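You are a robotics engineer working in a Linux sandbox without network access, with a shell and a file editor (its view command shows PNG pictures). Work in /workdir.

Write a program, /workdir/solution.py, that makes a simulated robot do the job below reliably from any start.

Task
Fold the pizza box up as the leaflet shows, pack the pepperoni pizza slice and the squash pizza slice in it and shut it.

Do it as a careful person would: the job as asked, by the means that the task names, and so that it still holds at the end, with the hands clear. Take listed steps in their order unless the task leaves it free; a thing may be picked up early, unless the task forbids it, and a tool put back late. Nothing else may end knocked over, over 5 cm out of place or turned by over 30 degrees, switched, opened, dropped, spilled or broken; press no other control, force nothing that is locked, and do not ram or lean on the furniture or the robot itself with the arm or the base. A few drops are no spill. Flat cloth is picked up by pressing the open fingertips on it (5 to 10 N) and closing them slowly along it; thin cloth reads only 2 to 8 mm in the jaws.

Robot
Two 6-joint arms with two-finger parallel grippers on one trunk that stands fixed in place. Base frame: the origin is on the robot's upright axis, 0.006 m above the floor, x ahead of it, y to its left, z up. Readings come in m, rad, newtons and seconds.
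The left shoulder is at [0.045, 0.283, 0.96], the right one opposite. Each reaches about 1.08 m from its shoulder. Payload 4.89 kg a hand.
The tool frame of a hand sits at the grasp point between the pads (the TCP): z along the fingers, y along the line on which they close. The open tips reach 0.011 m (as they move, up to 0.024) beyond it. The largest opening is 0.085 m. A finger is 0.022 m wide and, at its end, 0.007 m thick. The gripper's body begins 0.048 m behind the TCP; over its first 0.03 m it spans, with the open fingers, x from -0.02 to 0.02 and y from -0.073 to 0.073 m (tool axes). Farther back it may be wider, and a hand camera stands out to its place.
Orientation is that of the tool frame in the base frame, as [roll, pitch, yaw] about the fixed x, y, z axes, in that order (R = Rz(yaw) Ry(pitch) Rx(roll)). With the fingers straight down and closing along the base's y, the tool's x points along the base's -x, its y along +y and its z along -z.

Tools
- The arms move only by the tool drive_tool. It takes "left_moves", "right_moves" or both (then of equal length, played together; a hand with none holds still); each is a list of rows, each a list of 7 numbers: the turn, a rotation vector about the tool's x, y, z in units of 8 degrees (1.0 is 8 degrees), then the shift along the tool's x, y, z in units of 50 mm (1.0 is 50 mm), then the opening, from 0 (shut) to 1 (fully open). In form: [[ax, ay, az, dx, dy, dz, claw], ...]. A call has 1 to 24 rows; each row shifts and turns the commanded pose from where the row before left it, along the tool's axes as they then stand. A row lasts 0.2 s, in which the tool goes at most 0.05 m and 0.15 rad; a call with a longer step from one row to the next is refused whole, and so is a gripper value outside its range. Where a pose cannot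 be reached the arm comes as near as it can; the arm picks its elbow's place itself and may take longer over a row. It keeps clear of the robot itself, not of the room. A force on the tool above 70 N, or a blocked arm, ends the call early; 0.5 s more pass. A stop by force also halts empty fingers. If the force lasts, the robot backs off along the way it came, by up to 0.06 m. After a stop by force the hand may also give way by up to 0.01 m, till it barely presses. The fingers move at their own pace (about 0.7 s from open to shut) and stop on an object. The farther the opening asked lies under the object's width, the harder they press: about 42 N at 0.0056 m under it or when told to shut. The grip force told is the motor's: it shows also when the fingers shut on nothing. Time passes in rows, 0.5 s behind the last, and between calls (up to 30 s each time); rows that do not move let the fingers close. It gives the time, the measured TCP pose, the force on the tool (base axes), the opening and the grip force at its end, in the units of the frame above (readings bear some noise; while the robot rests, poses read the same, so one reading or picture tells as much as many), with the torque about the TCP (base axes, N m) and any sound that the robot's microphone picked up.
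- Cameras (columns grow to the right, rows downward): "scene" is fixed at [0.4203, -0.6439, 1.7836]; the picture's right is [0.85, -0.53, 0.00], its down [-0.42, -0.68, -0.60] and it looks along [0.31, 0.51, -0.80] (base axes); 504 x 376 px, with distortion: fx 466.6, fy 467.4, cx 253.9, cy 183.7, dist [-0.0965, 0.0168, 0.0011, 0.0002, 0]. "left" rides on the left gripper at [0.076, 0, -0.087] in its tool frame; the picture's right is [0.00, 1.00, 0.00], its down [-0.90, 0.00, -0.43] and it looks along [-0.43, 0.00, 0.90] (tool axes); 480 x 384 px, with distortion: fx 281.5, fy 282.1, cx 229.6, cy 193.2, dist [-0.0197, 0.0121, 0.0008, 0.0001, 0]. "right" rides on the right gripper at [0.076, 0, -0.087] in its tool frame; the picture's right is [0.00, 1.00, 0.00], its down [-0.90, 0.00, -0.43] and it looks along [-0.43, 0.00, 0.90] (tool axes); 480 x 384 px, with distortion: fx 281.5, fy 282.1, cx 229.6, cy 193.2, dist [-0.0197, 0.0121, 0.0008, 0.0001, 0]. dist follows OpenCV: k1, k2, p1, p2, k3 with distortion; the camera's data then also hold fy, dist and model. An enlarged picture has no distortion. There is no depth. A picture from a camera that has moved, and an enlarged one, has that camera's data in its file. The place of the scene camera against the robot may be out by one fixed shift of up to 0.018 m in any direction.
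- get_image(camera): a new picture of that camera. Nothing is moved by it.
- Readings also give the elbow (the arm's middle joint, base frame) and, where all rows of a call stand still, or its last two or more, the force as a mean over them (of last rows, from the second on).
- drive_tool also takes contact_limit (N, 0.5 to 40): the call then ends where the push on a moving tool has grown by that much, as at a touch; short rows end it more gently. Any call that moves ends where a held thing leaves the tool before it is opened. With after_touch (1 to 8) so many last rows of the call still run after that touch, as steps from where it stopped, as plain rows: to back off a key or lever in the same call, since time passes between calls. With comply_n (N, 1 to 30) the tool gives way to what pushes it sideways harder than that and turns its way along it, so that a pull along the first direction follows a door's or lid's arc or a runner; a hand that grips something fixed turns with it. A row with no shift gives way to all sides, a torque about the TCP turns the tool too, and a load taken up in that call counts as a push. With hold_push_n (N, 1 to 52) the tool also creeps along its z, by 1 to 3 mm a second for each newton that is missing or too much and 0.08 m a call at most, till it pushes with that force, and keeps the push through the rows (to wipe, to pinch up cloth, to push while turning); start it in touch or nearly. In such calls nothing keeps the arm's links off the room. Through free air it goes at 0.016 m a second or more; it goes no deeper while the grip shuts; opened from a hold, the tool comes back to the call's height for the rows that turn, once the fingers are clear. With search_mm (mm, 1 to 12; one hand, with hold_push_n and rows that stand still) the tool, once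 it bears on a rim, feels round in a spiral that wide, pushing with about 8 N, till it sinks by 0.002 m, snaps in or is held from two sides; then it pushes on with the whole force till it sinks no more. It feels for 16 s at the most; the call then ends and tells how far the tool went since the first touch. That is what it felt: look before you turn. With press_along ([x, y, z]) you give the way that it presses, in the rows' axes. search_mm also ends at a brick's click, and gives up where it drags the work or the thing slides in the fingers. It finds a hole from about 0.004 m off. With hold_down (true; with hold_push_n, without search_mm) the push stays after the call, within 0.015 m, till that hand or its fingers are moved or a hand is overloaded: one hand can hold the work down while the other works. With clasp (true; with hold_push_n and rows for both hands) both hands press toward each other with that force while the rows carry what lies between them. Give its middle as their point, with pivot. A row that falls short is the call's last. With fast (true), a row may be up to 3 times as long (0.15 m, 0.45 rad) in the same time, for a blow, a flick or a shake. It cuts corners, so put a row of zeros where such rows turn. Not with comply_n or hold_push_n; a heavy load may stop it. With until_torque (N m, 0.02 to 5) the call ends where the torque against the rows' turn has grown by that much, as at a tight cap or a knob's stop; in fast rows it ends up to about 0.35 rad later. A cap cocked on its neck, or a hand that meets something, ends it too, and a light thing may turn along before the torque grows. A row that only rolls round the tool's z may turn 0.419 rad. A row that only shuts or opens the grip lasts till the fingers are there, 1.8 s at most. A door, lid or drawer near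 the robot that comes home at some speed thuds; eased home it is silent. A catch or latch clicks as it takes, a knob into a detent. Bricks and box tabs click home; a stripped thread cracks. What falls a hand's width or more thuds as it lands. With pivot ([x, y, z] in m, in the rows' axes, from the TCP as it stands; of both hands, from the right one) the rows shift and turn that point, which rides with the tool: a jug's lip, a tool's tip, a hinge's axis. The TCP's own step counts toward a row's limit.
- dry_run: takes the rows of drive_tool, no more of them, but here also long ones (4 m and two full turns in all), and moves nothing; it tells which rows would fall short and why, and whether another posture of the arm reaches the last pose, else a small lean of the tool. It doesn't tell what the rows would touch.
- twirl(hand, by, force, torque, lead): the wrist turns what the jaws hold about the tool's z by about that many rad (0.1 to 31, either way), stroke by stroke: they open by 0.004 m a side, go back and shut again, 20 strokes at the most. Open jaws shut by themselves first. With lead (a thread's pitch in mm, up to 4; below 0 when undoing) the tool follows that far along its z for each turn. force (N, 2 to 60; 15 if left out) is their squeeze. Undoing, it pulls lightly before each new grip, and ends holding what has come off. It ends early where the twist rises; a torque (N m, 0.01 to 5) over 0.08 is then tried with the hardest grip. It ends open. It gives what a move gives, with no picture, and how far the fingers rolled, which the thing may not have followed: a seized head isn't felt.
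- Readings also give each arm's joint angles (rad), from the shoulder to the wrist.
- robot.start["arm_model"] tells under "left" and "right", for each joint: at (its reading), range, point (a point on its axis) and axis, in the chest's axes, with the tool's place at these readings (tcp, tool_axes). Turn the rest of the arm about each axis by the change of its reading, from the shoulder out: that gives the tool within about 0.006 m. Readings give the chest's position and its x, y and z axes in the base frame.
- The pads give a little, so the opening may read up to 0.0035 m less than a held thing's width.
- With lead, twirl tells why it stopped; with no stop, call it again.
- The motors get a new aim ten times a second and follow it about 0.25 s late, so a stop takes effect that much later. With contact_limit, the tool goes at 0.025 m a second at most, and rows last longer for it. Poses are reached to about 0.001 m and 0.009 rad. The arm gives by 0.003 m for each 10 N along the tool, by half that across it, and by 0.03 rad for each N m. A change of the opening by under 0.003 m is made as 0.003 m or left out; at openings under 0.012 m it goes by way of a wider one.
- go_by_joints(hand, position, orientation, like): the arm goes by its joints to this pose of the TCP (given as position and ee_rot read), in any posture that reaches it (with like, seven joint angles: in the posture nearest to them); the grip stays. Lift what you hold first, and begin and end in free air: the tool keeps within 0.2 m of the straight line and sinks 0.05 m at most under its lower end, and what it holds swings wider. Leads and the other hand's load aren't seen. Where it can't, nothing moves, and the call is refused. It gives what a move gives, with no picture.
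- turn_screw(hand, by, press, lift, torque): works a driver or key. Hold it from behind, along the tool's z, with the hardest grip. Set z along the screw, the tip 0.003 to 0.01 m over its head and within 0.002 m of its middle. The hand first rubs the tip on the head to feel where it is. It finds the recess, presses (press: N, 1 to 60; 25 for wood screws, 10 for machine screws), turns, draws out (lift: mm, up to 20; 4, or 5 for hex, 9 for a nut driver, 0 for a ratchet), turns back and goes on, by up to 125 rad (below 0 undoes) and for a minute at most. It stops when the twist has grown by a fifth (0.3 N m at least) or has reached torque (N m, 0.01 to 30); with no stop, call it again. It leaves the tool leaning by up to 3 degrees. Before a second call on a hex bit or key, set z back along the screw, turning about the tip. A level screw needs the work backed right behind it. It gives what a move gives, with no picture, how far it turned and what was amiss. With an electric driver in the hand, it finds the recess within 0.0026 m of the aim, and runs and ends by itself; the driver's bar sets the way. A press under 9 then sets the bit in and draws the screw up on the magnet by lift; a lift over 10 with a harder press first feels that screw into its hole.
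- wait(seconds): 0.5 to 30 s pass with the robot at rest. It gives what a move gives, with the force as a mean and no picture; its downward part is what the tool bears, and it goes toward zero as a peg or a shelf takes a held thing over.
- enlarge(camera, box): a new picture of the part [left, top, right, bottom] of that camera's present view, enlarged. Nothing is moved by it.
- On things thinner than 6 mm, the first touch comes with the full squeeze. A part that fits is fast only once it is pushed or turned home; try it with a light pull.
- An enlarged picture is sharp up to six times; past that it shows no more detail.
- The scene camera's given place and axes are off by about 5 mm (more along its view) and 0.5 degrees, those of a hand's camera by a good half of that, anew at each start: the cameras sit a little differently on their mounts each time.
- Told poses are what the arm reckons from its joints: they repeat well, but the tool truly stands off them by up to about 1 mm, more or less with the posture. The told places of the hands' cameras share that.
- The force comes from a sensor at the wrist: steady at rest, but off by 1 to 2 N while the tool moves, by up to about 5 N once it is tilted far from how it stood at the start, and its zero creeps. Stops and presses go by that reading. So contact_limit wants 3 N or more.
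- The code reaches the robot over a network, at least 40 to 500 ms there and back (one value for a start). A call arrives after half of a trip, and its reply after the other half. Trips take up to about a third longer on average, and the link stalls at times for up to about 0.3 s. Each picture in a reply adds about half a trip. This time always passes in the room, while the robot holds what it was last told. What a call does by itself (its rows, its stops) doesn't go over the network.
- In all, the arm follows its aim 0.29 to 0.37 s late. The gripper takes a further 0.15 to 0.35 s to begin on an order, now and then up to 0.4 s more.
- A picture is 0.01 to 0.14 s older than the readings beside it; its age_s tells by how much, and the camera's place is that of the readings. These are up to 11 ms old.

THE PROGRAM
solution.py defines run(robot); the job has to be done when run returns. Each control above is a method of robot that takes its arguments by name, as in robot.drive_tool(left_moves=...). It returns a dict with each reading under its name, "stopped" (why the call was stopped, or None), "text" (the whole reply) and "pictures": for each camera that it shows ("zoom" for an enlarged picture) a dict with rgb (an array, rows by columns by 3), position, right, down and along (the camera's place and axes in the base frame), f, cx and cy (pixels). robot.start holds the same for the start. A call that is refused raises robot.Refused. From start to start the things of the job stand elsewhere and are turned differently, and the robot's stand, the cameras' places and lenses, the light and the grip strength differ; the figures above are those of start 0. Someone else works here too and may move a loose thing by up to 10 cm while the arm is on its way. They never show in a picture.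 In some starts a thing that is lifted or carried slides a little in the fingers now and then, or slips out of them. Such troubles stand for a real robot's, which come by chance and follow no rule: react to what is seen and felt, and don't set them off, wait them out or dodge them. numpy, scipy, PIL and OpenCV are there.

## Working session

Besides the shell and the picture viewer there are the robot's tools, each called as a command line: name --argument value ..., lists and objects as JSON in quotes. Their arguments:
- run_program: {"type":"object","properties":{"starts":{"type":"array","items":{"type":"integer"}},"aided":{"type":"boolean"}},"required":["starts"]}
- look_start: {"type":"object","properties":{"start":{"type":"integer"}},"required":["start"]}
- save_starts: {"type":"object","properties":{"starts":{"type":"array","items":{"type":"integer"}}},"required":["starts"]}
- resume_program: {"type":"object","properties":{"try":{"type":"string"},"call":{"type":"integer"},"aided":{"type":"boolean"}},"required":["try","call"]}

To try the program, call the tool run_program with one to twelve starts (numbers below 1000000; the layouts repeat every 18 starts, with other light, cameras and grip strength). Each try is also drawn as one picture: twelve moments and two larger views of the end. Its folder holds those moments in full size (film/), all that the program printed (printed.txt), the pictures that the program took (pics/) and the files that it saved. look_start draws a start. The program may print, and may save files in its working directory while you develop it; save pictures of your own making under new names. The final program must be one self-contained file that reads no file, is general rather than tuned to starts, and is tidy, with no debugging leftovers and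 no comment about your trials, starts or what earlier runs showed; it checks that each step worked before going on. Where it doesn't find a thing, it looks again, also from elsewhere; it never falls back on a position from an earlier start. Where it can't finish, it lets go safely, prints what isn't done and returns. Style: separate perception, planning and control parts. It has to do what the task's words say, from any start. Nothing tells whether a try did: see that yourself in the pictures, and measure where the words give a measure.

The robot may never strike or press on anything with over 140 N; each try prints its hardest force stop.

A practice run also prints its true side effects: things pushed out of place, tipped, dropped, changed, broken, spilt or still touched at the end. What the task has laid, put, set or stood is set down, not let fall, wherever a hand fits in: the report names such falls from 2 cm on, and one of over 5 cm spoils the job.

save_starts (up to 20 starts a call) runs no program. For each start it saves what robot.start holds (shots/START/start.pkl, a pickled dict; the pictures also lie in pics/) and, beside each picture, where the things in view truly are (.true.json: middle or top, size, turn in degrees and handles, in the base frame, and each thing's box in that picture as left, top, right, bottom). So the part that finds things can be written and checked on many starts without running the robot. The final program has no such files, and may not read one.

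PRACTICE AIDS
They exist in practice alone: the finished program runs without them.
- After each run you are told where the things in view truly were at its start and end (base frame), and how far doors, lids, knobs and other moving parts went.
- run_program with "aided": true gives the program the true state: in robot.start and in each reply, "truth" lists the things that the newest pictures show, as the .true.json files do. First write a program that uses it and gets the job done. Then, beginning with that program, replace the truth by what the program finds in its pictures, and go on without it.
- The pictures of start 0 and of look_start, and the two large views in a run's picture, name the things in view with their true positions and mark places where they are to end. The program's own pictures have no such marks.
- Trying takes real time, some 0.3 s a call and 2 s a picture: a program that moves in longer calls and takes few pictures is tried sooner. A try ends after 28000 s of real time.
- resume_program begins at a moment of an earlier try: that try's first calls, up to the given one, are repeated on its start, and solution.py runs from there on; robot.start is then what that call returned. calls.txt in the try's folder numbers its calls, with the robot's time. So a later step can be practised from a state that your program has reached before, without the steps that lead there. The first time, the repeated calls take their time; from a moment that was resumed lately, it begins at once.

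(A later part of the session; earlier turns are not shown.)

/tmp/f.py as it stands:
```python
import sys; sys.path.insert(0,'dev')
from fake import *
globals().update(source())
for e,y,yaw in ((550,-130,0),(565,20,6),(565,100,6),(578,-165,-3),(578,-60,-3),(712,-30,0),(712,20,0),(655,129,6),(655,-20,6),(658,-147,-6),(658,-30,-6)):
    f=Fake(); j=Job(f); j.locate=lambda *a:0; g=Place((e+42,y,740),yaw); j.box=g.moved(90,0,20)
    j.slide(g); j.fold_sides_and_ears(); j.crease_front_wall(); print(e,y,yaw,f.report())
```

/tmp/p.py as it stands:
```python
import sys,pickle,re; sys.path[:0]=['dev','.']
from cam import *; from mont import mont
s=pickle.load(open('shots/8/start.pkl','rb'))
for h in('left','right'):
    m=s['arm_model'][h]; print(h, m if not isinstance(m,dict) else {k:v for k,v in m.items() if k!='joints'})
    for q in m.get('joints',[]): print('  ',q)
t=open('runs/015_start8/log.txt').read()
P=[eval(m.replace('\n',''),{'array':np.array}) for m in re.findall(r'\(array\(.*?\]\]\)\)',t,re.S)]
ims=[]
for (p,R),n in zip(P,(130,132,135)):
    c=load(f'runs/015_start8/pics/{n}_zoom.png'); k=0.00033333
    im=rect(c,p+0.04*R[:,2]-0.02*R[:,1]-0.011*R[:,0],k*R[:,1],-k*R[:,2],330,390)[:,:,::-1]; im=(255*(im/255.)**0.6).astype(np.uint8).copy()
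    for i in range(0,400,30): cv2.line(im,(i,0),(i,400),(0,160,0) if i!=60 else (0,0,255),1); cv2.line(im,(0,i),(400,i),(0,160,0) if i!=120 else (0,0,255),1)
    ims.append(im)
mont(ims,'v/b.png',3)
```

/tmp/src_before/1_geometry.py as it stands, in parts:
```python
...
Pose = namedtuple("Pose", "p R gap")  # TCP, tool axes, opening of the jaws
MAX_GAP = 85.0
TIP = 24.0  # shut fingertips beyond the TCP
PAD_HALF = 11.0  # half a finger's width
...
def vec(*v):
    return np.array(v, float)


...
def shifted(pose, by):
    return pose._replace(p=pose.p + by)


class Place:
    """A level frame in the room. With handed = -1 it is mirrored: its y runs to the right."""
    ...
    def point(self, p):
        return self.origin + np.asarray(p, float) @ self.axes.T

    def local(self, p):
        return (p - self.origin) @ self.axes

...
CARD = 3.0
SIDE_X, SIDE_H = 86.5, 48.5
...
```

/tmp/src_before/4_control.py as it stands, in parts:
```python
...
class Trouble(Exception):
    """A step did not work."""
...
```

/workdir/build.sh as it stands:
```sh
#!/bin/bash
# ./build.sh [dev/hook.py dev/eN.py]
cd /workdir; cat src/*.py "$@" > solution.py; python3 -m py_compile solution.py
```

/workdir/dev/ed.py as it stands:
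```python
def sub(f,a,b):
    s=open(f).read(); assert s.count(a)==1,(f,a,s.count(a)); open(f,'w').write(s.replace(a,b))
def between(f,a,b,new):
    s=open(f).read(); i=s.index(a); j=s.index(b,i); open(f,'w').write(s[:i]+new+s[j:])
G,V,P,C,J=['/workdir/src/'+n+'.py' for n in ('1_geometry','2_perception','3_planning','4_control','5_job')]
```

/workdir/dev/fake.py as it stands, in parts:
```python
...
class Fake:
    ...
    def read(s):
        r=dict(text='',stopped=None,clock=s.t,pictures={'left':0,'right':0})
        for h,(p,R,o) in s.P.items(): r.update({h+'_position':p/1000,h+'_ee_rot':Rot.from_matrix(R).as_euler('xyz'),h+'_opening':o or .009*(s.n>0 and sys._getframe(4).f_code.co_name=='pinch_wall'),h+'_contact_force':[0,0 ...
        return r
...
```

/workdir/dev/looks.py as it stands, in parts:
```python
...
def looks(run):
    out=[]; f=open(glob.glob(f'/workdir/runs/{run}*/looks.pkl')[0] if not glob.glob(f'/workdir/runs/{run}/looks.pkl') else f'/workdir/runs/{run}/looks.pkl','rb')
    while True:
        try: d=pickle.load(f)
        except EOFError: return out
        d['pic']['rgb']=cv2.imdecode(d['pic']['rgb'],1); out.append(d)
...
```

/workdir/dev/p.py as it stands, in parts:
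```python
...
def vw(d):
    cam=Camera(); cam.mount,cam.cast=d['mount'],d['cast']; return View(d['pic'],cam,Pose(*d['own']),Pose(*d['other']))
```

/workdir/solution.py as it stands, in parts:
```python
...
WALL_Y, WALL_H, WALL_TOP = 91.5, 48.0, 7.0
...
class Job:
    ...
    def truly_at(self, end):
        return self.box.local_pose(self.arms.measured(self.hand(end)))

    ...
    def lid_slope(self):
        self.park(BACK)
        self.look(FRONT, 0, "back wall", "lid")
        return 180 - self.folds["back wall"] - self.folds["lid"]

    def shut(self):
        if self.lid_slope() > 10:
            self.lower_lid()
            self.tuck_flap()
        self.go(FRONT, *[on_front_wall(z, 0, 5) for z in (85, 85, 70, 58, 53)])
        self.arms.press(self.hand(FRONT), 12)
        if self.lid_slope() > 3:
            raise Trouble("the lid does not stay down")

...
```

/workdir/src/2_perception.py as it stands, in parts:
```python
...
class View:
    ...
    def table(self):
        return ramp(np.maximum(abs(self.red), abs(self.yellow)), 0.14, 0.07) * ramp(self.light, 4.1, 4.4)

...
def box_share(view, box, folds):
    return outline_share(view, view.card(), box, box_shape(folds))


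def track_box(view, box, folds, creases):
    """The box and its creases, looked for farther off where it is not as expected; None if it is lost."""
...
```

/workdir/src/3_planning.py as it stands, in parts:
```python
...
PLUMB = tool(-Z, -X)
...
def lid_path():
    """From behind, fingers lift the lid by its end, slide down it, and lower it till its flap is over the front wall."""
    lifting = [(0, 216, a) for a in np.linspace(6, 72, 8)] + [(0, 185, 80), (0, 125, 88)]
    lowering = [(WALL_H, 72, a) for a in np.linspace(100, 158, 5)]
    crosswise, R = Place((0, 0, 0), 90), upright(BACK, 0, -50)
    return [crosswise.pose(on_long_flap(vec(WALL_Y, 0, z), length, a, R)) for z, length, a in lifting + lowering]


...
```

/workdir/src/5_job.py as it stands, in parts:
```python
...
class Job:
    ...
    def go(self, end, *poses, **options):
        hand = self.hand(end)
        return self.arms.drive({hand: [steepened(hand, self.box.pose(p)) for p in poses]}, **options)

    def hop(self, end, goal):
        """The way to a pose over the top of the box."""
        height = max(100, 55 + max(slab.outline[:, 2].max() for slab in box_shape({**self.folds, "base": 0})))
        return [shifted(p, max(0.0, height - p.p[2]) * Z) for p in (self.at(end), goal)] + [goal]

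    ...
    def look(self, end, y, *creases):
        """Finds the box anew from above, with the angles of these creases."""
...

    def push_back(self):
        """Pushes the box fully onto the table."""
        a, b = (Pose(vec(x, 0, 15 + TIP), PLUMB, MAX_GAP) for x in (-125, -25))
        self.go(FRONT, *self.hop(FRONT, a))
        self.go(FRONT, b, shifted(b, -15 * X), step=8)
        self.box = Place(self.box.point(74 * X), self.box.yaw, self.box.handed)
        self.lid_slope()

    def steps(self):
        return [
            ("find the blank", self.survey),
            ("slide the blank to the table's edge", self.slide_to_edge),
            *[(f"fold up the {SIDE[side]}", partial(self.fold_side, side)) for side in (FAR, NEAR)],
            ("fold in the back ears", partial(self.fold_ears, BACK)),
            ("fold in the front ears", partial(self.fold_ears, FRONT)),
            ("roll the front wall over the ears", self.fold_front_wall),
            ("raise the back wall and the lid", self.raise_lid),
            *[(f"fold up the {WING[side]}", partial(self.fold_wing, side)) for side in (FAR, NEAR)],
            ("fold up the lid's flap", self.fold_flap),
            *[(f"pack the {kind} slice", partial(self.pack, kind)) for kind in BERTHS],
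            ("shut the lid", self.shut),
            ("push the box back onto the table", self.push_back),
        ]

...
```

View /workdir/runs/053_start70/film.png

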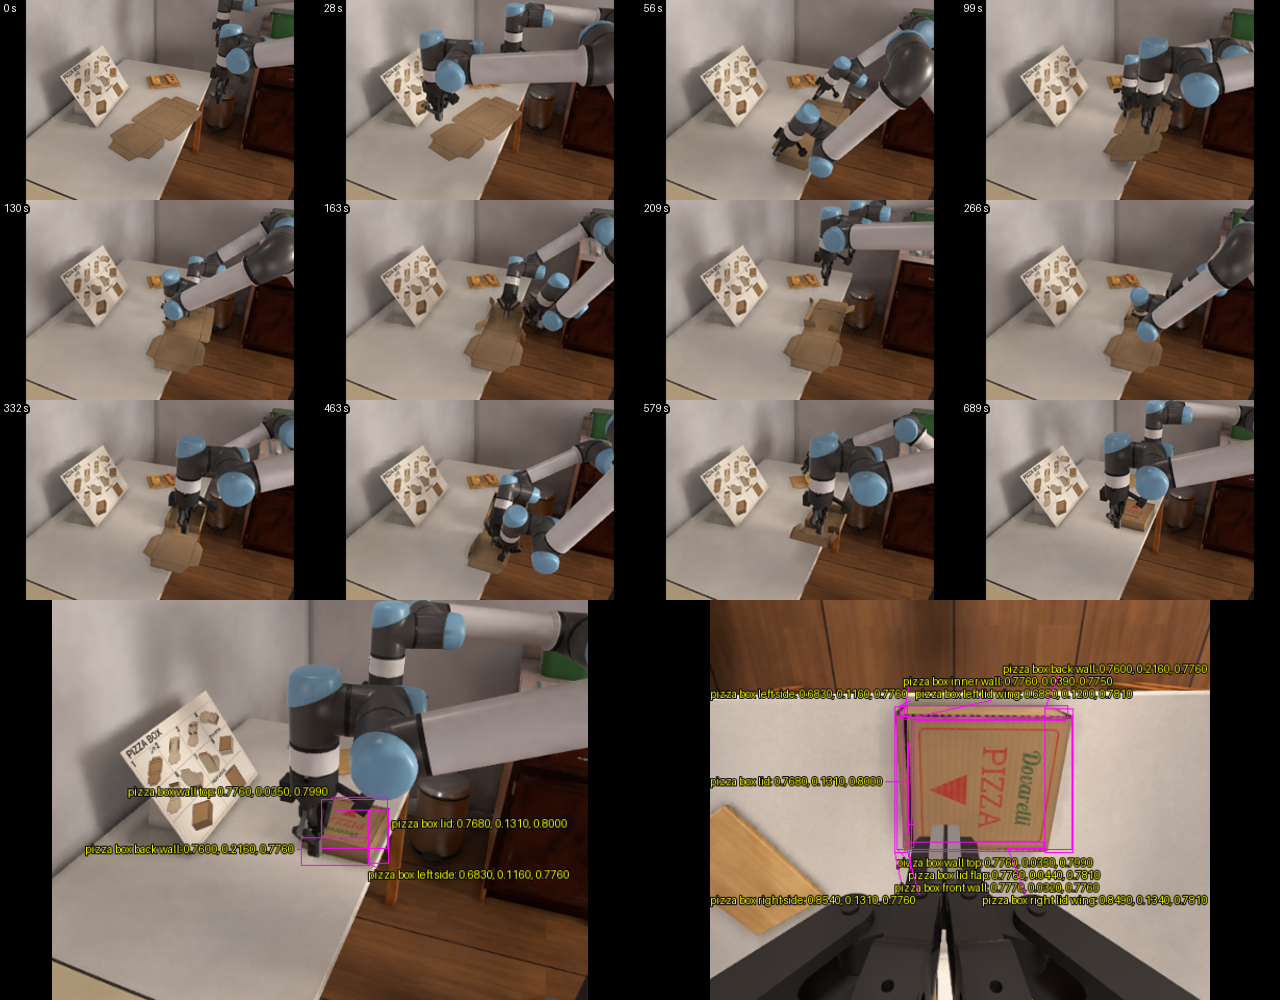

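```bash
cd /workdir && python3 - <<'E'
exec(open('dev/ed.py').read())
between(J,'    def push_back(self):','    def steps(self):','''    def push_back(self):
        """Pushes the box fully onto the table."""
        way = SIDE_X + 22 - self.edge.local(self.box.origin)[0]
        a, b = (Pose(vec(x - SIDE_X - PAD_HALF, 0, 15 + TIP), PLUMB, MAX_GAP) for x in (-28, way - CARD / 2))
        self.go(FRONT, *self.hop(FRONT, a))
        self.go(FRONT, b, shifted(b, -15 * X), step=8)
        self.box = Place(self.box.point(way * X), self.box.yaw, self.box.handed)
        self.look(FRONT, 0)
        if self.edge.local(self.box.origin)[0] < SIDE_X:
            raise Trouble("the box still hangs over the table's edge")

''')
sub(P,'"""From behind, fingers lift the lid by its end, slide down it, and lower it till its flap is over the front wall."""','"""From behind, fingers lift the lid by its end, slide down it and lower its flap over the front wall."""')
E
cat > /tmp/g.py <<'E'
exec(open('/workdir/dev/p.py').read())
import glob,os
o=[]
for r in [os.path.basename(p) for p in sorted(glob.glob('/workdir/runs/05[013]*'))]:
    for d in looks(r):
        if d['tag'].startswith('shut') and d['folds']['lid']>80:
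            v=vw(d); b,f=track_box(v,Place(*d['box']),d['folds'],d['creases']); t=d['tfolds']
            o.append(f"{180-f['lid']-f['back wall']:.1f}/{180-t['lid']-t['back wall']:.1f}({box_share(v,b,f):.2f})")
print(*o)
E
python3 /tmp/g.py; python3 dev/f.py | awk 'NF>2'
```

```text
1.5/-0.3(0.93) 2.1/0.1(0.90) 2.1/-0.3(0.96) 2.1/-0.5(0.85) 1.5/-0.3(0.96) 2.1/-0.3(0.94) 2.1/-0.1(0.94) 3.0/-0.3(0.96) 2.0/-0.2(0.94) 2.0/-0.3(0.94) 2.0/-0.3(0.95) 2.0/-0.5(0.95) 2.0/-0.3(0.95) 2.0/0.0(0.95) 2.0/-0.5(0.92) 2.1/-0.4(0.95) 2.0/-0.3(0.96) 2.0/-0.2(0.94) 2.0/-0.1(0.94) 2.0/-0.3(0.87) 2.0/-0.5(0.92) 2.0/-0.3(0.92) 2.0/-0.1(0.94)
1 597s straighten_sides:reach=1.7 roll_over:reach=1.7 packed/look:reach=8.9
16 618s straighten_sides:reach=9.2 roll_over:reach=9.2
```

```bash
cd /workdir && python3 - <<'E'
exec(open('dev/ed.py').read())
sub(J,'''        if self.lid_slope() > 3:
''','''        if self.truly_at(FRONT).p[2] - TIP > WALL_H + 6 or self.lid_slope() > 4.5:
''')
E
python3 dev/f.py 0; ./build.sh && awk 'length>120' solution.py; tail -12 solution.py; cp solution.py /workdir/backup_v1/solution_v2.py
```

```text
0 596s 
        return trouble


def run(robot):
    job = Job(robot)
    steps = job.steps()
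    for number, (_, step) in enumerate(steps):
        trouble = job.attempt(step)
        if trouble:
            print(f"Gave up because {trouble}. Not done: " + "; ".join(name for name, _ in steps[number:]) + ".")
            return
    print("The box is folded, packed and shut.")
```

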